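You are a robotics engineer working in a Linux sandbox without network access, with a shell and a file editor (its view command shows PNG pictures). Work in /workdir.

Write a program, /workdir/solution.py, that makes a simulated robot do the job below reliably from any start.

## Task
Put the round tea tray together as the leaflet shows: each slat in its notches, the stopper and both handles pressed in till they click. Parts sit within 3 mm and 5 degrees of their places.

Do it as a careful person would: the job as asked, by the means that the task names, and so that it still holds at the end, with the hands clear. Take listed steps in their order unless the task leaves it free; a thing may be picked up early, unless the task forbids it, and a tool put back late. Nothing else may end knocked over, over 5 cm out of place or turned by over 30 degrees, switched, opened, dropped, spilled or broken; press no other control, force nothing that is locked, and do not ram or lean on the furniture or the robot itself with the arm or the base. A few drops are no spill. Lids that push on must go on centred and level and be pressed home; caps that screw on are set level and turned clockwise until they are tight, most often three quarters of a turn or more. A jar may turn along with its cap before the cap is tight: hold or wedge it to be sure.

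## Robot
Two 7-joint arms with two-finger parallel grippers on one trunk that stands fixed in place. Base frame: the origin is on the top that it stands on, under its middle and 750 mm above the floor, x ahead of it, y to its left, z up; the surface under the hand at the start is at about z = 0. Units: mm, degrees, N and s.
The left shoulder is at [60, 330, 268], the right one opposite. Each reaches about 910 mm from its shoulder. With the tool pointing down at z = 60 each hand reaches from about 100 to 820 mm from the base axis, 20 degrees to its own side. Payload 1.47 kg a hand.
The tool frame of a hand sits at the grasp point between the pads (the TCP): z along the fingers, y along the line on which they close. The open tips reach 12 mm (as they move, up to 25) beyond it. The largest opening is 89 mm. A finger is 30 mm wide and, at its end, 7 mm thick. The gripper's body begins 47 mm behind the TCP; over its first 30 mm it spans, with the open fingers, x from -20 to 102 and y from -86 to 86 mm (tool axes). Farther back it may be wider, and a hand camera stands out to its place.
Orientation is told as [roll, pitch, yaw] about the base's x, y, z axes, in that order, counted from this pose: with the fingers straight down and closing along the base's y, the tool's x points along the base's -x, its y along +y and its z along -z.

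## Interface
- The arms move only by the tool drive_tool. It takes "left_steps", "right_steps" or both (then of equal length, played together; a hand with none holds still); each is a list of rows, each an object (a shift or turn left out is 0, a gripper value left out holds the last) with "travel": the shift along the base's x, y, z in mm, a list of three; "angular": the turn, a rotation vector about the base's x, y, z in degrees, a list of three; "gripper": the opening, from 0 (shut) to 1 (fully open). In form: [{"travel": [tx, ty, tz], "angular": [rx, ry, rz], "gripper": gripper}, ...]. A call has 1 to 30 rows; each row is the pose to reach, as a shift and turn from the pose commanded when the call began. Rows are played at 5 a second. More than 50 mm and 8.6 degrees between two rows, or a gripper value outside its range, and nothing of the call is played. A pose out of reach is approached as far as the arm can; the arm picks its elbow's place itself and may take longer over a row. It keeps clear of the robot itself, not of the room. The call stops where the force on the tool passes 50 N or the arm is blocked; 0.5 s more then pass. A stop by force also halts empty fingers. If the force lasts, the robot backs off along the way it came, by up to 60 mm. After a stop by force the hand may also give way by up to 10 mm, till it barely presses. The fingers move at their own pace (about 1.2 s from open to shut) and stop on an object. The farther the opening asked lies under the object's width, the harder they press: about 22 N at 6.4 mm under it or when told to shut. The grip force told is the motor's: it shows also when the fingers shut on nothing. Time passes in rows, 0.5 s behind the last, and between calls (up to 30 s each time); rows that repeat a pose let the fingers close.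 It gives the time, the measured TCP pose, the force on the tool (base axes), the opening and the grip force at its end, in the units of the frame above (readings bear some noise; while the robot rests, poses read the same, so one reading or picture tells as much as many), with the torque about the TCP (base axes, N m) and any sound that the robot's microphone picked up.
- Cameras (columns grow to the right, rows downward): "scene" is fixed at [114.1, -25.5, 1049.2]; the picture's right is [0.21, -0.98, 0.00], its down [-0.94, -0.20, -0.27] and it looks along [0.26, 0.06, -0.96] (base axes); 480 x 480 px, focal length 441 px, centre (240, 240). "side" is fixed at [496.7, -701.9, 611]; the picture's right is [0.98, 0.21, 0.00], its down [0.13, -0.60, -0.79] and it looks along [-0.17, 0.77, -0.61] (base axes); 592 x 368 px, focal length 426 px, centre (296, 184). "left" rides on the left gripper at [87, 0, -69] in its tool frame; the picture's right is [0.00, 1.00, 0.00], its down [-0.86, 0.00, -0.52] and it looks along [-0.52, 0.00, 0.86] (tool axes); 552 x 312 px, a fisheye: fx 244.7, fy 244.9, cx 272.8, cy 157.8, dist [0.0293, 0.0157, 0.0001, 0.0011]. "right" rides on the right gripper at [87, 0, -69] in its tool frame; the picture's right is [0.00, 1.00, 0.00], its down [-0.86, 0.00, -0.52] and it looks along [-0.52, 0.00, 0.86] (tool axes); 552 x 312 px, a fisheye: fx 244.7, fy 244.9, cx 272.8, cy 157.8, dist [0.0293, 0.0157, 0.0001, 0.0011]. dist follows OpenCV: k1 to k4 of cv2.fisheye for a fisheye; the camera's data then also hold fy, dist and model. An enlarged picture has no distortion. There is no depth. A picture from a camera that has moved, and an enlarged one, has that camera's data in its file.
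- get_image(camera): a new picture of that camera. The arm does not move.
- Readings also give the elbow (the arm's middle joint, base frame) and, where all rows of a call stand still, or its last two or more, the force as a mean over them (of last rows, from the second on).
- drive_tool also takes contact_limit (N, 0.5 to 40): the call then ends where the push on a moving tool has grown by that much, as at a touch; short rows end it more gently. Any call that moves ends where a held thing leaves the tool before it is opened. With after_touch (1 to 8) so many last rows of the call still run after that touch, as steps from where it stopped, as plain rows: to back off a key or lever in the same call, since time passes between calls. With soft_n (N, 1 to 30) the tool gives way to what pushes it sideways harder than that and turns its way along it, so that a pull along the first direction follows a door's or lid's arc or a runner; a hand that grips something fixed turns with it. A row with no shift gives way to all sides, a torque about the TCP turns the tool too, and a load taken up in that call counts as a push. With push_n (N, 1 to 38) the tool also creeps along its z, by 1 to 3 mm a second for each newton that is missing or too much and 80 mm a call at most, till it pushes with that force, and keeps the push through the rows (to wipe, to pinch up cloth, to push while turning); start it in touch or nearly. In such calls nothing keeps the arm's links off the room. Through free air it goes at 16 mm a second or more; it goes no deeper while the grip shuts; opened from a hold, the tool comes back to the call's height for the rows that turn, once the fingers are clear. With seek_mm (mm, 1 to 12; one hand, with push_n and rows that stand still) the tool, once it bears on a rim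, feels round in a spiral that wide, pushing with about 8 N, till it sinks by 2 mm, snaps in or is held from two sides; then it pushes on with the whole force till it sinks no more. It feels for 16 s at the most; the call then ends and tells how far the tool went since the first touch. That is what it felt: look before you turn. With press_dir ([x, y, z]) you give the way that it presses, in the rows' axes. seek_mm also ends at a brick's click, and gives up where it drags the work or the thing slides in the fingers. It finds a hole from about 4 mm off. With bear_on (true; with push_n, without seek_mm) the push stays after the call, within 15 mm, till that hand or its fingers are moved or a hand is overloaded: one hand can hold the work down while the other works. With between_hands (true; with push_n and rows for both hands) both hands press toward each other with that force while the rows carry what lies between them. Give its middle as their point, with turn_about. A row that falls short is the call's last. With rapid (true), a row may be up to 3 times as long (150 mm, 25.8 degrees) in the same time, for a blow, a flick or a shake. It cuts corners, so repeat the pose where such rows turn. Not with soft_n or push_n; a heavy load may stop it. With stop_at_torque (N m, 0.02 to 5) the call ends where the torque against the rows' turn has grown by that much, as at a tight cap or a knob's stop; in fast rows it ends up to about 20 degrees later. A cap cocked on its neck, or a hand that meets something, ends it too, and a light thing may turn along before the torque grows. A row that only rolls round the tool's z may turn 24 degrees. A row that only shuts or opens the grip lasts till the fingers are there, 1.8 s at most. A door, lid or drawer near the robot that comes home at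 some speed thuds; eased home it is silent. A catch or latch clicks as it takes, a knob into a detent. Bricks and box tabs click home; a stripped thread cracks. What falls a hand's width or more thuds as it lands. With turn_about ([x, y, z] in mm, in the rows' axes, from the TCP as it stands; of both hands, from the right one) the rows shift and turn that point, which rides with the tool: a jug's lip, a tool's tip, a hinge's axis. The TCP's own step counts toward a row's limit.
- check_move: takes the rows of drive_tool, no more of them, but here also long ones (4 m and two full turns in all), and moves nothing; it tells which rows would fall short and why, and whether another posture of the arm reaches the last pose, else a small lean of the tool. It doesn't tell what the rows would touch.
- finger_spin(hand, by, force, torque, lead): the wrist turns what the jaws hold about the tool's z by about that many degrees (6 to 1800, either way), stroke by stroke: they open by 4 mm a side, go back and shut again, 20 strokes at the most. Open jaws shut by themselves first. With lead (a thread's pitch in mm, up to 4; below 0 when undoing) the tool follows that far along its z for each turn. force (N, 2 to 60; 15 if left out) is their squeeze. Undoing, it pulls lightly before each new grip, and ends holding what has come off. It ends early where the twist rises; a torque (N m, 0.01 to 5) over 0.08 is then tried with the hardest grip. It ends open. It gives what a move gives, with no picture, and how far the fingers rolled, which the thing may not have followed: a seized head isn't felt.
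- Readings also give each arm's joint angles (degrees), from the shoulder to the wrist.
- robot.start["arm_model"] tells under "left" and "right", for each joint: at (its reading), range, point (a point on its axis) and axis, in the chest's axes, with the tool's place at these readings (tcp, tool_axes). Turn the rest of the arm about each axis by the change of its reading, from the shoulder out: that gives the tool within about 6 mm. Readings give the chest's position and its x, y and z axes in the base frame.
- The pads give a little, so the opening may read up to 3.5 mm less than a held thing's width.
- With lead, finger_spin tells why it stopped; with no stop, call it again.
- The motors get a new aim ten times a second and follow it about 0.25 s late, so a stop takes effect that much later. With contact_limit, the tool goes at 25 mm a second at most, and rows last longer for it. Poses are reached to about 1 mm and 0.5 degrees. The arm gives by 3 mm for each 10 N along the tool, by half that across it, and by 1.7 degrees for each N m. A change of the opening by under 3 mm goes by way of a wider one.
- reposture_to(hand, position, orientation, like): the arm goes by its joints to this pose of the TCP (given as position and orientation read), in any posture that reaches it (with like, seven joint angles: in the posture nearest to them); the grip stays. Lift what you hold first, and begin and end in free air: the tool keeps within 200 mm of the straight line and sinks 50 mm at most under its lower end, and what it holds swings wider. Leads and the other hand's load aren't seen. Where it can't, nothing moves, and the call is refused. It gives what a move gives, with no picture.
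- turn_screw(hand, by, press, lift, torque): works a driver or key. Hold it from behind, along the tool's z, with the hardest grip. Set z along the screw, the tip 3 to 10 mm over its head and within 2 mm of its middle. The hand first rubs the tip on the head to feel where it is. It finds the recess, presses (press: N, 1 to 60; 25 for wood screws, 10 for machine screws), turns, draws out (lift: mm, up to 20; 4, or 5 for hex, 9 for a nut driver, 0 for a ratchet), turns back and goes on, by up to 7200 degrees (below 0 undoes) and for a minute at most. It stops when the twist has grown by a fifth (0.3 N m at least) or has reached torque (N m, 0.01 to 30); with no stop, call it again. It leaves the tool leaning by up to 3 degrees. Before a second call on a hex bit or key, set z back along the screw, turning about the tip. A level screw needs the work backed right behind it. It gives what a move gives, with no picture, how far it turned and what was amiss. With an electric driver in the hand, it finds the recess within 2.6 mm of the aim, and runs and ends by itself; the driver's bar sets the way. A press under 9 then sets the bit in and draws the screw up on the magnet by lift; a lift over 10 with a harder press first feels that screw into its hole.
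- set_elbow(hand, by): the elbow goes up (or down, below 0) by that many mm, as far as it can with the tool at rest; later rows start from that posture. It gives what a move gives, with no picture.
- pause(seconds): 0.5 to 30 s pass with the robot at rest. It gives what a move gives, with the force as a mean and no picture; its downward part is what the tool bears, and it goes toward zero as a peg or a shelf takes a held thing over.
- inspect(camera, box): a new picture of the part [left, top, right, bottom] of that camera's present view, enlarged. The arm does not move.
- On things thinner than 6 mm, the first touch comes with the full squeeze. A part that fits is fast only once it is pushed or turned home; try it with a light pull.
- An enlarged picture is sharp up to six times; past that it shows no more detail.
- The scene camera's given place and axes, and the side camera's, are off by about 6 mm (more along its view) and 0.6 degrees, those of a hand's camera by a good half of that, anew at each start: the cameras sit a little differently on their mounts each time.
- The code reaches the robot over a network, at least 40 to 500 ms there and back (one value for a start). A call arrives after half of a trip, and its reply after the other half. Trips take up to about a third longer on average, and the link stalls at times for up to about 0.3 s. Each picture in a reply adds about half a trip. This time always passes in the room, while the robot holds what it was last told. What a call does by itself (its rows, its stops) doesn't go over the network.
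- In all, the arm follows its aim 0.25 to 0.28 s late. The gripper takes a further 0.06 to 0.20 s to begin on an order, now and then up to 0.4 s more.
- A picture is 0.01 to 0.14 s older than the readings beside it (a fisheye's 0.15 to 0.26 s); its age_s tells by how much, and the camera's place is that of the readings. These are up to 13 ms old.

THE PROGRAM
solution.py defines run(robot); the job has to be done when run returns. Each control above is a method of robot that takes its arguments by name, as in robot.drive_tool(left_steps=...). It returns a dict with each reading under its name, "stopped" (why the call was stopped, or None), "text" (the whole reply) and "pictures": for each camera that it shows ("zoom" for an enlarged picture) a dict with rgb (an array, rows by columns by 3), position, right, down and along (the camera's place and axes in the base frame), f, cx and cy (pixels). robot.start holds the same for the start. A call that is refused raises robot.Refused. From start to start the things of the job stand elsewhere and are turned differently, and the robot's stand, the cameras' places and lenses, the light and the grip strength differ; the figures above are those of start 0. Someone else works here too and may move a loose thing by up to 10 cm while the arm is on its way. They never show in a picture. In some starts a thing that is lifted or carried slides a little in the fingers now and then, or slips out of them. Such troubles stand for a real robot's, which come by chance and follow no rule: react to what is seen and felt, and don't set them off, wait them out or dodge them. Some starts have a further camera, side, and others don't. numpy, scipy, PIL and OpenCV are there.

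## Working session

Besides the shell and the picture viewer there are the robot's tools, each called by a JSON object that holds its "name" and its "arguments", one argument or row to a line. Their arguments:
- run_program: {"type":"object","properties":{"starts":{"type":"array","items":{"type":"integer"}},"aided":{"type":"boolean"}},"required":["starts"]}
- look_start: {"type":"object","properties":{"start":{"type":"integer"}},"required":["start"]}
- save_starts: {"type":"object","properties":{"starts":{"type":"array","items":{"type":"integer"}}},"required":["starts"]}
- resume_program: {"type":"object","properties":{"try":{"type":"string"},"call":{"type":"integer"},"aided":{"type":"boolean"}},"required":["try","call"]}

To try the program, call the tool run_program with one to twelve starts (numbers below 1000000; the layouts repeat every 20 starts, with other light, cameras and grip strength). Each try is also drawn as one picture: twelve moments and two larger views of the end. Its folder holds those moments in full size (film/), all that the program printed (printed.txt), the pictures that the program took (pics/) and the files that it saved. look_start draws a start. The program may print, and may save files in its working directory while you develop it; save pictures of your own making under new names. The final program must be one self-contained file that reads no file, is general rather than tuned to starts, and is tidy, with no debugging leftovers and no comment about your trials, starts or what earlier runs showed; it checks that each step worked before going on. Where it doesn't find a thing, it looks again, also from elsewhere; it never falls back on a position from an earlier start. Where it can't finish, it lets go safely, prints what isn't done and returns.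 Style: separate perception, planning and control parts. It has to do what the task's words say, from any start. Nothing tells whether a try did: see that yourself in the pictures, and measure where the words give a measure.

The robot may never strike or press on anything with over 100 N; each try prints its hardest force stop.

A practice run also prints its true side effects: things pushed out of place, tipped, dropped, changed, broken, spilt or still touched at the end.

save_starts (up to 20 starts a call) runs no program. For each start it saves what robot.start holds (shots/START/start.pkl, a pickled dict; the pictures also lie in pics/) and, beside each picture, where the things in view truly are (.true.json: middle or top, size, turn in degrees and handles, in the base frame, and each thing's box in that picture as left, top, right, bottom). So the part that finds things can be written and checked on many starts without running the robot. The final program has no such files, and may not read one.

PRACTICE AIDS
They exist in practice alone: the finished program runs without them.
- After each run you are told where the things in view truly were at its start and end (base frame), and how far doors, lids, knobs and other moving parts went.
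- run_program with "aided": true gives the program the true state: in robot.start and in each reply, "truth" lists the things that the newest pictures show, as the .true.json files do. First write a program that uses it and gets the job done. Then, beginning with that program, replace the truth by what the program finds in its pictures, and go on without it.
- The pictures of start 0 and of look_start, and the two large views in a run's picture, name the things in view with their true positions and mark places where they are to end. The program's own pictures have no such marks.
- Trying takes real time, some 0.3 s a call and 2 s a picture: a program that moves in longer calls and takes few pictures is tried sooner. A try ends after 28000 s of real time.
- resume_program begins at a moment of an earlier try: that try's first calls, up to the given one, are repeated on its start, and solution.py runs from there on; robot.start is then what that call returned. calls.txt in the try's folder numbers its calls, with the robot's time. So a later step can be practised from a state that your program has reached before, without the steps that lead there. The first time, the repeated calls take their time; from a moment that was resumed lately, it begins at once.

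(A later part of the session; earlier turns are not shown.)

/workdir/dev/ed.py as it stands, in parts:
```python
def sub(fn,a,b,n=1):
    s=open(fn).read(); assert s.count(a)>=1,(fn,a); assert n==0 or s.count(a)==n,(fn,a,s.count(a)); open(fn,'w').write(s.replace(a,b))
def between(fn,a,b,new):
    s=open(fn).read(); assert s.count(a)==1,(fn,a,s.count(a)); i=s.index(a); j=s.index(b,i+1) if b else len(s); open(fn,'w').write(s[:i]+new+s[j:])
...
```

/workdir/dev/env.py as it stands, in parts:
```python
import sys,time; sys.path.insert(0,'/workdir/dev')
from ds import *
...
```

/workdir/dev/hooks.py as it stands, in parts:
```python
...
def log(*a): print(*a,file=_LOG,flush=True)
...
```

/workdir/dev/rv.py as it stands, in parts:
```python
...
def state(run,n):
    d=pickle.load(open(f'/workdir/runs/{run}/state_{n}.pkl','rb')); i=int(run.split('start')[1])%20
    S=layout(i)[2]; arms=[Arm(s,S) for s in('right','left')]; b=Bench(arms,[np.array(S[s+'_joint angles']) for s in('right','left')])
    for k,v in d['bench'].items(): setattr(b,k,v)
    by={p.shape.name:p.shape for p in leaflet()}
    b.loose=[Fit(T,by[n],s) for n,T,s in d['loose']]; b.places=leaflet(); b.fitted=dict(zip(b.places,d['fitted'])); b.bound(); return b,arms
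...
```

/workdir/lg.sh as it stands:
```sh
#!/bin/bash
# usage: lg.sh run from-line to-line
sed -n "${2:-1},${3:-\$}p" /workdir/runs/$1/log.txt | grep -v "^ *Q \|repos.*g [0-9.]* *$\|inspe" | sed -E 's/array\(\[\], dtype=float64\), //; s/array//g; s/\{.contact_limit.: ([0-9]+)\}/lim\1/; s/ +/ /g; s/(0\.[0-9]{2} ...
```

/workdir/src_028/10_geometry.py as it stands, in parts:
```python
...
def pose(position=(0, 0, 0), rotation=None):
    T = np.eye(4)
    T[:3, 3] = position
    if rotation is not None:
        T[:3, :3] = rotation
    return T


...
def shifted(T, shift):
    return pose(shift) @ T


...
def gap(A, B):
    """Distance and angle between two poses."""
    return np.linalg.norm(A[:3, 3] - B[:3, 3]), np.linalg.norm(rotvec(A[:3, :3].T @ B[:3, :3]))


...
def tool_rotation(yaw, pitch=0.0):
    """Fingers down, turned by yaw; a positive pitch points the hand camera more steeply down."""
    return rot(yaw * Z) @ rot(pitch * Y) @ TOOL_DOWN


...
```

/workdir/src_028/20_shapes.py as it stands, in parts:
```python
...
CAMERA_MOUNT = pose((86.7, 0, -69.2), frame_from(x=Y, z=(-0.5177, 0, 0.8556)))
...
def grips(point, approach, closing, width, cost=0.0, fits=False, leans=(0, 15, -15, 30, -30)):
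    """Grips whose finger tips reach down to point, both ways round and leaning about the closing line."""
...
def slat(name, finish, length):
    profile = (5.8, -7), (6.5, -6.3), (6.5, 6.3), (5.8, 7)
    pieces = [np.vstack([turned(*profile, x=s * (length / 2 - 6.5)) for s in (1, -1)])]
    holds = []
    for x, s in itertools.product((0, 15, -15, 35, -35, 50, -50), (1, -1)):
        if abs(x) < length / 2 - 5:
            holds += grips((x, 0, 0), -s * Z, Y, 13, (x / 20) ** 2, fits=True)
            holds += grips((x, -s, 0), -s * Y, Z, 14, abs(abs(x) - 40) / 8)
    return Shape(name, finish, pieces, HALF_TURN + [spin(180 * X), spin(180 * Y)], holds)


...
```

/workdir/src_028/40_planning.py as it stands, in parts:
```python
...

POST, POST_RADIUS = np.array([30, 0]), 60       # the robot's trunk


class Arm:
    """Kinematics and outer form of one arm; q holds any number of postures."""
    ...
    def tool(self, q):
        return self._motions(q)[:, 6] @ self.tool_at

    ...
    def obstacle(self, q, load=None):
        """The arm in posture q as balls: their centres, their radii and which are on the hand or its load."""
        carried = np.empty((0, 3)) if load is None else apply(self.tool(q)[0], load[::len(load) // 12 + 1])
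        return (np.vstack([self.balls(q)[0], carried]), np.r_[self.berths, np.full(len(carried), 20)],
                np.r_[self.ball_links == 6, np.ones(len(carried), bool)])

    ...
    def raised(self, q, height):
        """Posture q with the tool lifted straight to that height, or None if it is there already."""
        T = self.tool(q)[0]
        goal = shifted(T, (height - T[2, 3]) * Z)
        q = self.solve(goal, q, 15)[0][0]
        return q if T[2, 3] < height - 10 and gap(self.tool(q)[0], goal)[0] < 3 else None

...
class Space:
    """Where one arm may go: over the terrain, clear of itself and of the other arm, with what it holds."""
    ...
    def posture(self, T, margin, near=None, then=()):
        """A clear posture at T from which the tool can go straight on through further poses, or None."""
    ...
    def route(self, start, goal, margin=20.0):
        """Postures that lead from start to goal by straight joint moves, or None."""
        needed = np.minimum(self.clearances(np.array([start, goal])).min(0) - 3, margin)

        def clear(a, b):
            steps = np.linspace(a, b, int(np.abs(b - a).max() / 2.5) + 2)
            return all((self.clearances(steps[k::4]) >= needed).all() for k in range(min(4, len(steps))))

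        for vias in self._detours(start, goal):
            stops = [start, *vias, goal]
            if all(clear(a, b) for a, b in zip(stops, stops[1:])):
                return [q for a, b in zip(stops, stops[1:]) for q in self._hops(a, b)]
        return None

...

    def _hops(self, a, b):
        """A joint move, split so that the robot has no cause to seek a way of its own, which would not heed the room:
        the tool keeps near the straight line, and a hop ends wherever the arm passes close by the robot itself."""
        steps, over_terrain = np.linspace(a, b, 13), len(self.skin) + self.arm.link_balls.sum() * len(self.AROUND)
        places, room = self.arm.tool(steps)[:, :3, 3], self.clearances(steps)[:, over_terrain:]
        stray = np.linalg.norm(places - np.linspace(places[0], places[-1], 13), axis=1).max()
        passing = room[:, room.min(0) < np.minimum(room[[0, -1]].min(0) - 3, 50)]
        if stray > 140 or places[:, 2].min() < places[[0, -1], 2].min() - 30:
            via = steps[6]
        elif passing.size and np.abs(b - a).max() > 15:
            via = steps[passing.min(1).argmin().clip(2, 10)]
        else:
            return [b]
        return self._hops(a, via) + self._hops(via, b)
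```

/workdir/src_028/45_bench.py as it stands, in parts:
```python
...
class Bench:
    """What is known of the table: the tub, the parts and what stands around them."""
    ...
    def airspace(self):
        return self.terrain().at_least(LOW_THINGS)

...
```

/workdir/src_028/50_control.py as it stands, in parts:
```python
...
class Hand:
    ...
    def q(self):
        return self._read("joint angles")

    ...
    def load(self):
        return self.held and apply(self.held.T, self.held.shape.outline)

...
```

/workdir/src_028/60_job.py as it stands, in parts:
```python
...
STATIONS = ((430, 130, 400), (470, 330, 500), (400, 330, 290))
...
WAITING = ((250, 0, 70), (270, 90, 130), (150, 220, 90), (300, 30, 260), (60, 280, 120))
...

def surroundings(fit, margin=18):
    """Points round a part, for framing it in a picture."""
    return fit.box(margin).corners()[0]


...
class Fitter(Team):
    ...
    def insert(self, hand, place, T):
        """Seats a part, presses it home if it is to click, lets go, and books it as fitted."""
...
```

```bash
cd /workdir && ./lg.sh 028_start612 220 252 | grep -v "fit in grasp \[[0-9]*\]" | sed -E 's/ from \[.*//' | cut -c1-170; echo; ./lg.sh 028_start612 296 325| grep -v "fit in grasp \[[0-9]*\]" | sed -E 's/ from \[.*//'| cut -c1-170; echo; ./lg.sh 028_start612 533 562| grep -v "fit in grasp \[[0-9]*\]" | sed -E 's/ from \[.*//'| cut -c1-170; echo;  ./lg.sh 028_start612 606 634| grep -v "fit in grasp \[[0-9]*\]" | sed -E 's/ from \[.*//'| cut -c1-170
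```

```text
== fill bearer[0. -26.3 22.]
== find_part
 m_part [123, 125] bearer [209.1 -174.5 18.9] yaw 1.2 pitch 4.4 roll 80.3 s 0.75 l 704
== pick bearer[209.1 -174.5 18.9] bearer[0. -26.3 22.]
 #126 r (2, 0.37) -> [225.5, -181.1, 150.6] F [0.1, -0.4, -0.5] o 33.3 
 #128 check r (4, [3.9, -8.2, -48.2]) -> [249.1, -161.7, 93.3] F [0.6, 0.0, 0.2] o 33.3 {'every row is in reach': ''}
== grasp right T [253.1 -169.7 44.8] yaw 1.2 pitch 4.4 roll 170.3 grip (24, 0.0, [46., 22.7, 0.]) bearer[209.1 -174.5 18.9]
 fit in grasp [123, 125, 129] bearer [209.3 -174.5 18.8] yaw 1.2 pitch 4.5 roll 80.4 s 0.71 l 718
 #130 r (5, [3., -5.9, -34.6]) lim5 -> [252.4, -167.7, 58.8] F [0.3, -0.6, -0.2] o 33.3 
 #131 r (11, [1.1, -2.3, -13.8]) lim3 -> [253.4, -169.3, 45.0] F [0.6, -0.1, -0.3] o 33.3 
 #132 r (2, 0.0) -> [253.4, -169.3, 45.0] F [-0.4, 0.2, -0.1] o 24.0 
 #133 r (8, [0., 0., 9.]) lim8 -> [253.4, -170.2, 53.6] F [0.3, 0.4, 0.9] o 24.0 
 #134 r (8, [0., 0., 48.2]) lim8 -> [253.3, -169.5, 102.0] F [0.1, 0.0, -0.6] o 24.0 
== line_up right bearer[0. -26.3 22.]
== pass_over right bearer[0. -26.3 22.]
 #135 l (2, 0.19) -> [310.0, 330.4, 337.7] F [0.0, -0.7, 0.2] o 16.5 
 #136 repos r -> [210.0, -4.6, 199.3] F [-0.1, 0.2, -0.1] o 0.0 stopped : the held thing left the tool {'stopped (right hand)': 'the held thing left the tool; the command
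 TEXT stopped (right hand): the held thing left the tool; the commanded pose is now the measured one
 #137 r (2, 0.0) -> [209.9, -4.8, 198.9] F [0.6, 0.5, 0.0] o 0.0 
 SETBACK pass_over Dropped it slipped out of the fingers
 SETBACK line_up Dropped it slipped out of the fingers
== recover

 spot_parts [146, 148, 150, 153, 155, 157] short pale slat [447.2 369.3 9.3] yaw 178.7 pitch 1.4 roll 0.6 s 0.57 l 350
 spot_parts [146, 148, 150, 153, 155, 157] handle [351.4 -200.6 8.1] yaw 13.6 pitch -11.7 roll 80.0 s 0.63 l 278
 m_part [160, 162] bearer [244. 35.3 22.5] yaw 154.8 pitch 0.5 roll 1.6 s 0.65 l 679
== pick bearer[244. 35.3 22.5] bearer[0. -26.3 22.]
 #163 l (2, 0.19) -> [230.1, 18.3, 159.3] F [0.4, 0.4, -0.3] o 16.5 
 #165 check l (3, [-0.9, -1., -45.]) -> [271.6, 25.1, 90.4] F [-0.7, -0.3, -0.1] o 16.5 {'every row is in reach': ''}
== grasp left T [269.8 23.9 44.8] yaw -25.2 pitch -0.5 roll 178.4 grip (8, 1.9599999999999997, [-28., 0., 22.6]) bearer[244. 35.3 22.5]
 fit in grasp [160, 162, 166] bearer [243.8 35.3 22.8] yaw 154.6 pitch -0.0 roll 1.3 s 0.63 l 610
 #167 l (5, [-0.8, -0.7, -30.7]) lim5 -> [270.6, 24.1, 58.9] F [-0.2, -0.5, 0.2] o 16.5 
 #168 l (11, [-0.3, -0.3, -14.]) lim3 -> [269.8, 23.5, 45.8] F [0.5, 0.3, -0.3] o 16.5 
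 #169 l (2, 0.0) -> [269.7, 23.3, 44.9] F [-0.3, -0.8, -0.2] o 7.9 
 #170 l (8, [0., 0., 9.]) lim8 -> [270.0, 24.0, 54.3] F [-0.3, -0.4, -0.5] o 7.9 
 #171 l (7, [0., 0., 45.3]) lim8 -> [270.2, 23.9, 89.2] F [-0.7, -0.6, -0.3] o 0.1 row 6 : the held thing left the tool 
 TEXT left joints allow a turn about the tool's z of: [200.0, -150.0] | stopped in row 6 (left hand): the held thing left the tool; the commanded pose is now the measured
 #172 l (2, 0.0) -> [270.1, 24.0, 89.2] F [0.0, 0.0, 0.3] o 0.1 
 SETBACK grasp Dropped it slipped out of the fingers
 SETBACK pick Dropped it slipped out of the fingers
== recover

== fill long pale slat[-23. 0. 35.]
== find_part
 m_part [277, 279] long pale slat [265.7 213.8 20.1] yaw 167.0 pitch 0.3 roll 2.0 s 0.77 l 515
== pick long pale slat[265.7 213.8 20.1] long pale slat[-23. 0. 35.]
 #280 l (2, 0.24) -> [262.2, 194.3, 153.5] F [-0.2, 0.8, -1.0] o 22.0 
 #282 check l (4, [-0.5, -1.5, -45.]) -> [266.7, 216.0, 89.8] F [-0.9, -0.1, -0.6] o 22.0 {'every row is in reach': ''}
== grasp left T [266. 214.6 44.8] yaw -13.0 pitch -0.3 roll 178.0 grip (13, 0.0, [0., 0., 24.7]) long pale slat[265.7 213.8 20.1]
 fit in grasp [277, 279, 283] long pale slat [265.7 213.7 20.] yaw 166.9 pitch 0.0 roll 2.5 s 0.78 l 515
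 #284 l (5, [-0.5, -1., -31.]) lim5 -> [265.8, 215.1, 59.3] F [0.0, 0.3, -0.7] o 22.0 
 #285 l (11, [-0.2, -0.5, -14.]) lim3 -> [265.8, 214.4, 44.9] F [-0.2, 0.4, -0.7] o 22.0 
 #286 l (2, 0.0) -> [265.8, 214.4, 44.9] F [-0.1, -0.7, -0.4] o 13.3 
 #287 l (8, [0., 0., 9.]) lim8 -> [265.3, 214.7, 54.0] F [-1.2, 0.3, -0.5] o 13.3 
 #288 l (7, [0., 0., 42.4]) lim8 -> [266.1, 214.1, 96.0] F [-0.1, 0.5, 0.2] o 0.0 
 #289 l (2, 0.0) -> [265.9, 214.1, 95.8] F [0.3, -0.1, -0.1] o 0.0 row 2 : the held thing left the tool 
 TEXT left joints allow a turn about the tool's z of: [240.0, -200.0] | stopped in row 2 (left hand): the held thing left the tool; the commanded pose is now the measured
 SETBACK grasp Dropped it slipped out of the fingers
 SETBACK pick Dropped it slipped out of the fingers
== recover

 spot_parts [299, 301, 303, 306, 308, 310] handle [352.7 -201.4 7.4] yaw 15.1 pitch -8.5 roll 66.2 s 0.55 l 284
 m_part [312, 314] long pale slat [262.2 211.3 17.9] yaw 131.6 pitch 4.9 roll 89.2 s 0.69 l 537
== pick long pale slat[262.2 211.3 17.9] long pale slat[-23. 0. 35.]
 #315 l (2, 0.25) -> [259.7, 192.6, 147.4] F [-0.4, -0.4, 0.2] o 22.9 
 #318 check l (4, [-10.4, 12.6, -45.1]) -> [251.4, 222.2, 92.5] F [-0.2, -0.4, 0.0] o 22.9 {'every row is in reach': ''}
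== grasp left T [240.6 235.1 47.7] yaw -48.2 pitch -19.9 roll -179.2 grip (14, 1.1875, [34.6, 26.9, 0.]) long pale slat[262.2 211.3 17.9]
 fit in grasp [312, 314, 319] long pale slat [262.4 211.3 17.3] yaw 131.6 pitch 4.9 roll 89.1 s 0.66 l 481
 #320 l (5, [-7.2, 9., -32.6]) lim5 -> [244.1, 231.0, 60.2] F [-0.7, -0.1, 0.0] o 22.9 
 #321 l (11, [-3., 3.7, -13.2]) lim3 -> [240.3, 235.2, 47.3] F [-0.3, 0.3, 0.2] o 22.9 
 #322 l (2, 0.0) -> [240.4, 235.1, 47.3] F [0.5, -0.1, 0.1] o 14.0 
 #323 l (8, [0., 0., 9.]) lim8 -> [240.6, 234.9, 56.1] F [-0.1, 0.0, 0.6] o 0.0 row 8 : the held thing left the tool 
 TEXT left joints allow a turn about the tool's z of: [170.0, -240.0] | stopped in row 8 (left hand): the held thing left the tool; the commanded pose is now the measured
 #324 l (8, [0., 0., 50.]) lim8 -> [240.7, 235.4, 105.9] F [-0.7, -0.2, 0.7] o 0.0 
 #325 l (2, 0.0) -> [240.7, 235.3, 105.8] F [-0.1, -0.2, -0.2] o 0.0 
 SETBACK grasp Dropped it slipped out of the fingers
 SETBACK pick Dropped it slipped out of the fingers
== recover
```

```bash
cd /workdir && python - <<'E'
import re,glob
import numpy as np
for r in sorted(glob.glob('/workdir/runs/0[12]*_start*')):
    try: L=open(r+'/log.txt').read().split('\n')
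    except: continue
    ev=[];n=0
    for i,l in enumerate(L):
        if l.startswith('== grasp'):
            m=re.search(r'grip \((\d+)[^,]*, [^,]*, array\(\[(.*?)\]\)\) (.*?)\[',l)
            if not m: continue
            n+=1; w=int(m.group(1)); g=np.array(m.group(2).split(','),float); kind=m.group(3).split()[-1]
            closed=False
            for x in L[i+1:]:
                if x.startswith(('== grasp','== fill')): break
                if 'Dropped' in x:
                    prev=[y for y in L[i:i+L[i:].index(x)] if y.startswith('==')][-1].split()[1]
                    ev.append(f'DROP {kind} w{w} in {prev}'); break
                if 'turned in the' in x: ev.append(f'TURN {kind}'); break
                if x.startswith('   held'):
                    h=np.array(re.search(r'\[(.*?)\]',x).group(1).split(),float)
                    d=np.linalg.norm(h)-np.linalg.norm(g)
                    if abs(d)>2.0: ev.append(f'slid {kind} w{w} {d:.1f}')
                    break
    if n: print(r[-12:],n,'; '.join(ev)) if ev else print(r[-12:].replace('_start',':'),end=' ')
E
```

```text
011_start105 12 DROP slat w14 in grasp
011:110 014_start200 12 slid slat w13 2.4
014:201 014_start202 16 slid slat w13 2.2; slid slat w13 2.5; slid slat w14 2.4
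014_start203 12 slid slat w13 2.2; slid slat w13 2.5
014:205 014:206 014_start207 13 slid slat w14 4.3; slid handle w50 4.8
014:210 014_start212 10 slid bearer w24 3.3
014:214 014:215 014:217 021:301 021_start302 13 slid slat w13 2.3; slid slat w14 2.3
021_start304 13 slid slat w14 3.1; slid slat w13 2.3
021:306 021_start308 1 DROP stopper w19 in pass_over
021:309 021:310 021:311 021_start312 12 slid slat w13 2.8
021_start313 12 slid slat w13 2.5; slid handle w8 4.9
021_start314 20 DROP handle w53 in grasp; slid slat w14 3.0
021:317 023:402 023:406 023_start408 12 slid stopper w9 3.2
023:409 023_start411 13 slid slat w13 2.0
023_start412 17 slid slat w13 2.0
023_start414 14 DROP handle w53 in grasp
023:415 023:416 023_start417 13 slid handle w50 2.5
023:418 023:419 026:500 026:501 026_start502 15 slid slat w13 2.1; slid slat w13 2.3
026_start503 12 slid slat w13 3.4; DROP slat w13 in line_up
026_start504 12 slid slat w13 2.5
026_start505 12 slid stopper w9 3.5
026_start507 13 DROP slat w14 in grasp
026_start508 13 slid stopper w9 2.5; slid handle w8 5.1
026_start512 16 DROP handle w50 in grasp; DROP handle w8 in grasp; DROP handle w8 in grasp
026:514 026_start517 13 slid slat w13 2.4
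026_start519 15 slid slat w13 2.7
028_start603 6 slid slat w13 2.7; DROP slat w13 in line_up
028_start604 12 slid slat w13 2.1
028_start608 13 slid slat w13 2.3
028_start610 12 slid slat w13 2.4; slid handle w8 -2.2; slid handle w8 -2.3
028_start612 13 DROP bearer w24 in pass_over; DROP bearer w8 in grasp; DROP slat w13 in grasp; DROP slat w14 in grasp; slid slat w13 3.3
028_start613 12 slid slat w13 2.2; slid handle w8 5.9
028:614 028_start616 12 slid slat w14 -2.2
028:618 028_start619 15 slid stopper w14 2.3; slid slat w13 2.2; slid slat w13 2.8
```

```bash
cd /workdir && python - <<'E'
import re,glob
import numpy as np
D=[]
for r in sorted(glob.glob('/workdir/runs/02[368]_start*')):
    L=open(r+'/log.txt').read().split('\n')
    for i,l in enumerate(L):
        if l.startswith('== insert') and 'slat' in l:
            pitch=float(re.search(r'pitch (\S+)',l).group(1))
            if abs(pitch)>3: continue
            for x in L[i+1:]:
                if x.startswith('=='): break
                if re.search(r'drive . \(2, array\(\[\]',x):
                    z=float(re.search(r'-> \[.*?, .*?, (.*?)\]',x).group(1)); 
                    passed=any(y.startswith('== pass_over') for y in L[max(0,i-60):i] if True) and max(k for k in range(i) if L[k].startswith(('== pass_over','== grasp'))) and L[max(k for k in range(i) if L[k].startswith(('== pass_over','== grasp')))].startswith('== pass')
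                    D.append((42-(z-24.7),passed)); break
D=np.array(D)
for p in (0,1):
    d=D[D[:,1]==p,0]; print(p,len(d),d.mean().round(2),d.std().round(2),np.percentile(d,[0,2,10,50,90,98,100]).round(1))
E
sed -n 1,200p src/30_perception.py | grep -n "def \|class " ; grep -n "def on_table" -A14 src/30_perception.py
```

```text
0 154 6.15 1.05 [1.4 2.8 5.  6.4 7.2 7.4 7.8]
1 16 6.1 1.34 [3.  3.2 4.  6.6 7.3 7.5 7.6]
5:class View:
8:    def __init__(self, picture, T, hand, shields):
15:    def T(self):
18:    def project(self, points, T=None):
24:    def rays(self, pixels):
27:    def sample(self, pixels, image=None):
32:    def open_mask(self):
45:    def shows(self, points, pixels):
52:class Plan:
55:    def __init__(self, views, height, cell=2.0):
65:    def place(self, cells, height):
69:    def cells(self, points):
72:    def fuse(self, measure):
83:def clutter_map(views):
85:    def detail(log, _):
94:def grey_things(views):
113:def tall_points(views, floor=48.0):
115:    def texture(view):
146:def solid_points(points, least=120):
158:class Fit:
167:    def cloud(self):
170:    def on_table(self):
174:    def box(self, margin=0.0):
182:def common_move(steps, pixels, normals):
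196:def find_steps(view, pixels, normals, weights, reach, together):
170:    def on_table(self):
171-        """The pose, raised if it reaches below the table."""
172-        return shifted(self.T, max(-self.cloud[:, 2].min(), 0) * Z)
173-
174-    def box(self, margin=0.0):
175-        size = self.shape.size / 2 + margin
176-        return Boxes(np.column_stack([-size, size]), self.T)
177-
178-
179-OUTLINE_MOVES = np.float32(list(itertools.product(*[np.linspace(-0.85, 0.85, 13)] * 2, *[np.linspace(-0.4, 0.4, 5)] * 2)))
180-
181-
182-def common_move(steps, pixels, normals):
183-    """Index along each normal under the shift, swell and turn of the whole outline that meets most edges."""
184-    count = steps.shape[1] // 2
```

```bash
cd /workdir/dev && cat ed.py && cat > /tmp/e1.py <<'E'
import sys; sys.path.insert(0,'/workdir/dev')
from ed import *
# deeper slat grips, more of them toward the ends
sub(S,'''    for x, s in itertools.product((0, 15, -15, 35, -35, 50, -50), (1, -1)):
        if abs(x) < length / 2 - 5:
            holds += grips((x, 0, 0), -s * Z, Y, 13, (x / 20) ** 2, fits=True)
            holds += grips((x, -s, 0), -s * Y, Z, 14, abs(abs(x) - 40) / 8)
''','''    for x, s in itertools.product((0, 15, -15, 35, -35, 50, -50, 63, -63), (1, -1)):
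        if abs(x) < length / 2 - 5:
            holds += grips((x, 0, -1.5 * s), -s * Z, Y, 13, (x / 20) ** 2, fits=True)
            holds += grips((x, -2 * s, 0), -s * Y, Z, 14, abs(abs(x) - 40) / 8)
''')
# router
between(L,'        for vias in self._detours(start, goal):','    def _hops(self, a, b):','''        for vias in itertools.chain(self._detours(start, goal), self._searched(start, goal, clear)):
            stops = [start, *vias, goal]
            if all(clear(a, b) for a, b in zip(stops, stops[1:])):
                return [q for a, b in zip(stops, stops[1:]) for q in self._hops(a, b)]
        return None

    def _detours(self, start, goal):
        """Yields the stops of some plain ways, on which the tool is raised."""
        yield []
        for height in (110, 170, 240, 320):
            over = [self.arm.raised(q, height) for q in (start, (start + goal) / 2, goal)]
            for vias in ([over[1]], [over[0]], [over[2]], [over[0], over[2]]):
                if all(q is not None for q in vias):
                    yield vias
        chance = np.random.default_rng(0)
        for spread in np.linspace(10, 50, 80):
            via = np.clip((start + goal) / 2 + spread * chance.normal(size=7), *self.arm.LIMITS.T)
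            yield [via]
            yield [q for q in (self.arm.raised(start, 200), via, self.arm.raised(goal, 200)) if q is not None]

    def _searched(self, start, goal, clear):
        """Yields the stops of a way found by growing trees of clear moves from both ends till they meet."""
        def grown(paths, aim):
            path = min(paths, key=lambda path: np.linalg.norm((path[-1] - aim) * JOINT_LEVERS))
            steps = np.linspace(path[-1], aim, int(np.abs(aim - path[-1]).max() / 20) + 2)
            for a, b in zip(steps, steps[1:]):
                if not clear(a, b):
                    break
                path = path + [b]
                paths.append(path)
            return path

        chance, trees = np.random.default_rng(0), ([[start]], [[goal]])
        for turn in range(2500):
            aim = np.clip(start + chance.random(7) * (goal - start) + 25 * chance.normal(size=7), *self.arm.LIMITS.T)
            ends = [grown(trees[turn % 2], aim)]
            ends.insert(1 - turn % 2, grown(trees[1 - turn % 2], ends[0][-1]))
            if np.allclose(ends[0][-1], ends[1][-1]):
                rest, stops = ends[0][1:] + ends[1][::-1], [start]
                while rest:
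                    farthest = next((k for k in range(len(rest) - 1, 0, -1) if clear(stops[-1], rest[k])), 0)
                    stops, rest = stops + [rest[farthest]], rest[farthest + 1:]
                yield stops[1:-1]

''')
sub(L,'''POST, POST_RADIUS = np.array([30, 0]), 60       # the robot's trunk
''','''POST, POST_RADIUS = np.array([30, 0]), 60       # the robot's trunk
JOINT_LEVERS = np.array([1, 1, 0.8, 0.8, 0.5, 0.5, 0.2])
''')
E
python /tmp/e1.py; sed -n '/def route/,/def _detours/p' ../src/40_planning.py
cat > t_start.py <<'E'
from rv import *
np.set_printoptions(precision=0,suppress=True,linewidth=200)
src=open('/workdir/src/60_job.py').read(); exec(src[:src.index('def surroundings')])
extra={601:(901,[36,-9,5,116,1,73,-140],[75,67,-116,112,59,103,134]),611:(911,[27,-1,6,112,0,69,-147],[69,61,-112,108,56,99,133])}
for i in list(map(int,sys.argv[1:])) or [601,611]+list(range(900,960)):
    S=pickle.load(open(f'/workdir/shots/{extra[i][0] if i in extra else i}/start.pkl','rb'))
    arms=[Arm(s,S) for s in('right','left')]; q=[np.array(S[s+'_joint angles'],float) for s in('right','left')]
    if i in extra: q=[np.array(x,float) for x in extra[i][1:]]
    b=Bench(arms,q); q=[x if a.raised(x,335) is None else a.raised(x,335) for a,x in zip(arms,q)]
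    t0=time.time(); out=[]
    def space(k,alone=False): return Space(arms[k],b.airspace(),89,None,None if alone else arms[1-k].obstacle(q[1-k]))
    def travel(k,goal):
        r=space(k).route(q[k],goal); out.append(r and len(r))
        if r and len(sys.argv)>1: print(k,np.array([q[k]]+r))
        if r: q[k]=goal
        return bool(r)
    def aside(k,coming):
        sp=space(k); fut=arms[1-k].obstacle(coming)
        for room,(a,o,u) in itertools.product((40,15),WAITING):
            T=pose(arms[k].shoulder+(a,np.sign(arms[k].shoulder[1])*o,u),tool_rotation(180)); there=gap(T,arms[k].tool(q[k])[0])[0]<10
            g=q[k] if there else sp.posture(T,5)
            if g is not None and arms[k].room(g,fut)>room: return there or travel(k,g)
    n=0
    for k,(x,y,ahead) in itertools.product((0,1),STATIONS):
        outward=np.sign(arms[k].shoulder[1])*Y; R=tool_rotation(180,31.2+np.degrees(np.arctan2(ahead-x,450)))
        T=pose(np.array([x,0,450])+y*outward-R@CAMERA_MOUNT[:3,3],R); g=space(k,True).posture(T,5,then=[shifted(T,-40*X),shifted(T,-40*outward)])
        n+=bool(g is not None and aside(1-k,g) and travel(k,g))
    if n<6 or time.time()-t0>4 or len(sys.argv)>1: print(i,n,out,'%.1fs'%(time.time()-t0),flush=True)
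E
time python t_start.py
```

```text
def sub(fn,a,b,n=1):
    s=open(fn).read(); assert s.count(a)>=1,(fn,a); assert n==0 or s.count(a)==n,(fn,a,s.count(a)); open(fn,'w').write(s.replace(a,b))
def between(fn,a,b,new):
    s=open(fn).read(); assert s.count(a)==1,(fn,a,s.count(a)); i=s.index(a); j=s.index(b,i+1) if b else len(s); open(fn,'w').write(s[:i]+new+s[j:])
H,G,S,P,L,B,C,J=['/workdir/src/'+x+'.py' for x in('00_head','10_geometry','20_shapes','30_perception','40_planning','45_bench','50_control','60_job')]
    def route(self, start, goal, margin=20.0):
        """Postures that lead from start to goal by straight joint moves, or None."""
        needed = np.minimum(self.clearances(np.array([start, goal])).min(0) - 3, margin)

        def clear(a, b):
            steps = np.linspace(a, b, int(np.abs(b - a).max() / 2.5) + 2)
            return all((self.clearances(steps[k::4]) >= needed).all() for k in range(min(4, len(steps))))

        for vias in itertools.chain(self._detours(start, goal), self._searched(start, goal, clear)):
            stops = [start, *vias, goal]
            if all(clear(a, b) for a, b in zip(stops, stops[1:])):
                return [q for a, b in zip(stops, stops[1:]) for q in self._hops(a, b)]
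        return None

    def _detours(self, start, goal):
611 1 [None, None, None, 1, None, None, 4] 33.9s
real	0m58.455s
user	0m58.361s
sys	0m0.194s
```

```bash
cd /workdir/dev && cat > /tmp/e1.py <<'E'
import sys; sys.path.insert(0,'/workdir/dev')
from ed import *
between(L,'        chance, trees = np.random.default_rng(0)','            if np.allclose(ends','''        chance, trees = np.random.default_rng(0), ([[start]], [[goal]])
        for turn in range(3000):
            own, other = trees[turn % 2], trees[1 - turn % 2]
            middle = own[chance.integers(len(own))][-1] if turn % 4 < 2 else start + chance.random(7) * (goal - start)
            ends = [grown(own, np.clip(middle + 20 * chance.normal(size=7), *self.arm.LIMITS.T))]
            ends.insert(1 - turn % 2, grown(other, ends[0][-1]))
''')
sub(L,"int(np.abs(aim - path[-1]).max() / 20) + 2)\n            for a, b","int(np.abs(aim - path[-1]).max() / 12) + 2)\n            for a, b")
E
python /tmp/e1.py; time python t_start.py 611 601 937 953 957 952 932
```

```text
1 [[  67.   57. -115.  100.   52.  105.  135.]
 [  78.   41. -136.   73.   61.  115.  146.]
 [  62.   14.  -65.   87.   72.  103.  110.]
 [  43.    2.  -33.   99.   58.  105.   84.]
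 [  37.   -2.  -22.  103.   54.  106.   75.]
 [   6.  -23.   33.  122.   31.  109.   31.]
 [   1.  -24.    2.  123.   11.  103.   52.]
 [  -0.  -45.    0.  136.    0.   89.    0.]]
0 [[  27.   -2.    6.  101.    0.   80. -147.]
 [  41.  -36.    0.  138.  -20.   59.   48.]]
0 [[ 41. -36.   0. 138. -20.  59.  48.]
 [  0. -46.   0. 150.  -0.  41.   0.]]
0 [[  0. -46.   0. 150.  -0.  41.   0.]
 [  0. -54.   0. 142.  -0.  75.   0.]]
0 [[  0. -54.   0. 142.  -0.  75.   0.]
 [  0. -45.   0. 136.  -0.  89.  -0.]]
1 [[ -0. -45.   0. 136.   0.  89.   0.]
 [  7. -41.  25. 138.   3.  56.  29.]]
1 [[  7. -41.  25. 138.   3.  56.  29.]
 [ -0. -46.   0. 150.   0.  41.  -0.]]
1 [[ -0. -46.   0. 150.   0.  41.  -0.]
 [ -0. -54.   0. 142.   0.  75.  -0.]]
611 6 [7, 1, 1, 1, 1, 1, 1, 1] 1.7s
1 [[  72.   62. -120.  103.   55.  109.  136.]
 [  72.   55. -130.   93.   55.  101.  127.]
 [  58.   45. -107.   73.   48.   93.  134.]
 [  61.   -4.  -45.   74.   35.   89.   82.]
 [  64.   -6.  -43.  100.   25.   86.   68.]
 [  65.   -6.  -43.  105.   22.   85.   66.]
 [  36.  -11.   -6.  112.  -12.   81.   48.]
 [  18.  -25.   20.  127.  -45.   75.   20.]
 [   7.  -41.   15.  135.   11.   89.   11.]
 [  -0.  -45.    0.  136.   -0.   89.    0.]]
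0 [[  36.   -9.    5.  109.    1.   80. -140.]
 [  41.  -36.    0.  138.  -20.   59.   48.]]
0 [[ 41. -36.   0. 138. -20.  59.  48.]
 [  0. -46.   0. 150.   0.  41.  -0.]]
0 [[  0. -46.   0. 150.   0.  41.  -0.]
 [ -0. -54.   0. 142.   0.  75.  -0.]]
0 [[ -0. -54.   0. 142.   0.  75.  -0.]
 [  0. -45.   0. 136.   0.  89.   0.]]
1 [[ -0. -45.   0. 136.  -0.  89.   0.]
 [  7. -41.  25. 138.   3.  56.  29.]]
1 [[  7. -41.  25. 138.   3.  56.  29.]
 [  0. -47.   0. 150.  -0.  41.   0.]]
1 [[  0. -47.   0. 150.  -0.  41.   0.]
 [  0. -55.   0. 142.  -0.  75.   0.]]
601 6 [9, 1, 1, 1, 1, 1, 1, 1] 2.7s
1 [[  69.   62. -119.  102.   55.  109.  134.]
 [  76.   52. -134.   93.   62.  106.  134.]
 [  81.   45. -145.   87.   67.  105.  135.]
 [  58.   19.  -74.   81.   68.  109.   95.]
 [  12.  -20.   17.   97.   27.   92.   37.]
 [  -0.  -45.    0.  136.    0.   89.   -0.]]
0 [[  27.   -2.    5.  102.    0.   80. -148.]
 [  41.  -36.    0.  138.  -20.   59.   48.]]
0 [[ 41. -36.   0. 138. -20.  59.  48.]
 [ -0. -46.   0. 150.   0.  41.  -0.]]
0 [[ -0. -46.   0. 150.   0.  41.  -0.]
 [ -0. -54.   0. 142.   0.  75.  -0.]]
0 [[ -0. -54.   0. 142.   0.  75.  -0.]
 [  0. -45.   0. 136.  -0.  89.   0.]]
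1 [[ -0. -45.   0. 136.   0.  89.  -0.]
 [  7. -41.  25. 138.   3.  56.  29.]]
1 [[  7. -41.  25. 138.   3.  56.  29.]
 [ -0. -46.   0. 150.   0.  41.  -0.]]
1 [[ -0. -46.   0. 150.   0.  41.  -0.]
 [ -0. -54.   0. 142.   0.  75.  -0.]]
937 6 [5, 1, 1, 1, 1, 1, 1, 1] 1.6s
1 [[-100.  -69.   51.  110.   53.  116.  134.]
 [ -97.  -62.   44.  104.   51.  124.  124.]
 [ -92.  -47.   31.   92.   48.  140.  103.]
 [ -86.  -47.   29.   95.   44.  137.   96.]
 [ -77.  -47.   26.   99.   40.  132.   86.]
 [   0.  -45.    0.  136.   -0.   89.    0.]]
0 [[  37.   -8.    4.  108.    0.   80. -139.]
 [  41.  -36.    0.  138.  -21.   59.   48.]]
0 [[ 41. -36.   0. 138. -21.  59.  48.]
 [  0. -46.   0. 150.  -0.  41.   0.]]
0 [[  0. -46.   0. 150.  -0.  41.   0.]
 [  0. -54.   0. 142.  -0.  75.   0.]]
0 [[  0. -54.   0. 142.  -0.  75.   0.]
 [  0. -45.   0. 136.  -0.  89.   0.]]
1 [[  0. -45.   0. 136.  -0.  89.   0.]
 [  7. -41.  25. 138.   3.  56.  29.]]
1 [[  7. -41.  25. 138.   3.  56.  29.]
 [ -0. -47.   0. 150.   0.  41.  -0.]]
1 [[ -0. -47.   0. 150.   0.  41.  -0.]
 [ -0. -55.   0. 142.   0.  75.  -0.]]
953 6 [5, 1, 1, 1, 1, 1, 1, 1] 1.1s
1 [[  70.   60. -120.  105.   51.  106.  131.]
 [  77.   55. -132.  100.   62.   98.  135.]
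 [  64.   31.  -91.   85.   80.   73.  121.]
 [  56.   16.  -65.   87.   96.   82.   95.]
 [  31.   -8.   -5.   93.   14.   77.   29.]
 [  25.  -17.   16.  107.    5.   93.   15.]
 [   2.  -32.    5.  129.    9.  101.   31.]
 [   0.  -45.    0.  136.    0.   89.    0.]]
0 [[  53.  -18.  -15.  117.   -5.   80. -140.]
 [  41.  -36.    0.  138.  -20.   59.   48.]]
0 [[ 41. -36.   0. 138. -20.  59.  48.]
 [ -0. -46.   0. 150.   0.  41.  -0.]]
0 [[ -0. -46.   0. 150.   0.  41.  -0.]
 [ -0. -54.   0. 142.   0.  75.  -0.]]
0 [[ -0. -54.   0. 142.   0.  75.  -0.]
 [ -0. -45.   0. 136.   0.  89.  -0.]]
1 [[  0. -45.   0. 136.   0.  89.   0.]
 [  7. -41.  25. 138.   3.  56.  29.]]
1 [[  7. -41.  25. 138.   3.  56.  29.]
 [  0. -46.   0. 150.  -0.  41.   0.]]
1 [[  0. -46.   0. 150.  -0.  41.   0.]
 [  0. -55.   0. 142.  -0.  75.   0.]]
957 6 [7, 1, 1, 1, 1, 1, 1, 1] 1.8s
1 [[-52. -50.  16. 135.  12.  94. 139.]
 [-22. -55.   7. 145.  25.  76.  89.]
 [ -0. -45.   0. 136.   0.  89.  -0.]]
0 [[ -66.   55.  110.   92.  -53.  105. -142.]
 [   1.   52.  116.   91.  -55.  110.  -37.]
 [  -3.   16.   89.  100.  -46.   89.  -16.]
 [  -7.  -20.   63.  110.  -37.   68.    5.]
 [  41.  -36.    0.  138.  -20.   59.   48.]]
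0 [[ 41. -36.   0. 138. -20.  59.  48.]
 [ -0. -46.   0. 150.   0.  41.  -0.]]
0 [[ -0. -46.   0. 150.   0.  41.  -0.]
 [ -0. -54.   0. 142.   0.  75.  -0.]]
0 [[ -0. -54.   0. 142.   0.  75.  -0.]
 [ -0. -45.   0. 136.   0.  89.  -0.]]
1 [[ -0. -45.   0. 136.   0.  89.  -0.]
 [  7. -41.  25. 138.   3.  56.  29.]]
1 [[  7. -41.  25. 138.   3.  56.  29.]
 [  0. -46.   0. 150.  -0.  41.   0.]]
1 [[  0. -46.   0. 150.  -0.  41.   0.]
 [  0. -54.   0. 142.   0.  75.   0.]]
952 6 [2, 4, 1, 1, 1, 1, 1, 1] 1.3s
1 [[-56. -60.  21. 139.  19.  99. 138.]
 [-23. -61.   9. 147.  28.  78.  88.]
 [ -0. -45.   0. 136.  -0.  89.  -0.]]
0 [[ 103.  -23.  -88.   96.  -23.   85. -163.]
 [  89.  -19.  -40.  113.   -3.   98.  -34.]
 [  41.  -36.    0.  138.  -20.   59.   48.]]
0 [[ 41. -36.   0. 138. -20.  59.  48.]
 [  0. -47.   0. 150.  -0.  41.   0.]]
0 [[  0. -47.   0. 150.  -0.  41.   0.]
 [  0. -55.   0. 142.  -0.  75.   0.]]
0 [[  0. -55.   0. 142.  -0.  75.   0.]
 [  0. -45.   0. 136.   0.  89.   0.]]
1 [[ -0. -45.   0. 136.  -0.  89.  -0.]
 [  7. -41.  25. 138.   3.  56.  29.]]
1 [[  7. -41.  25. 138.   3.  56.  29.]
 [ -0. -47.   0. 150.   0.  41.  -0.]]
1 [[ -0. -47.   0. 150.   0.  41.  -0.]
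 [ -0. -55.   0. 142.   0.  75.  -0.]]
932 6 [2, 2, 1, 1, 1, 1, 1, 1] 0.3s
real	0m11.408s
user	0m11.729s
sys	0m0.112s
```

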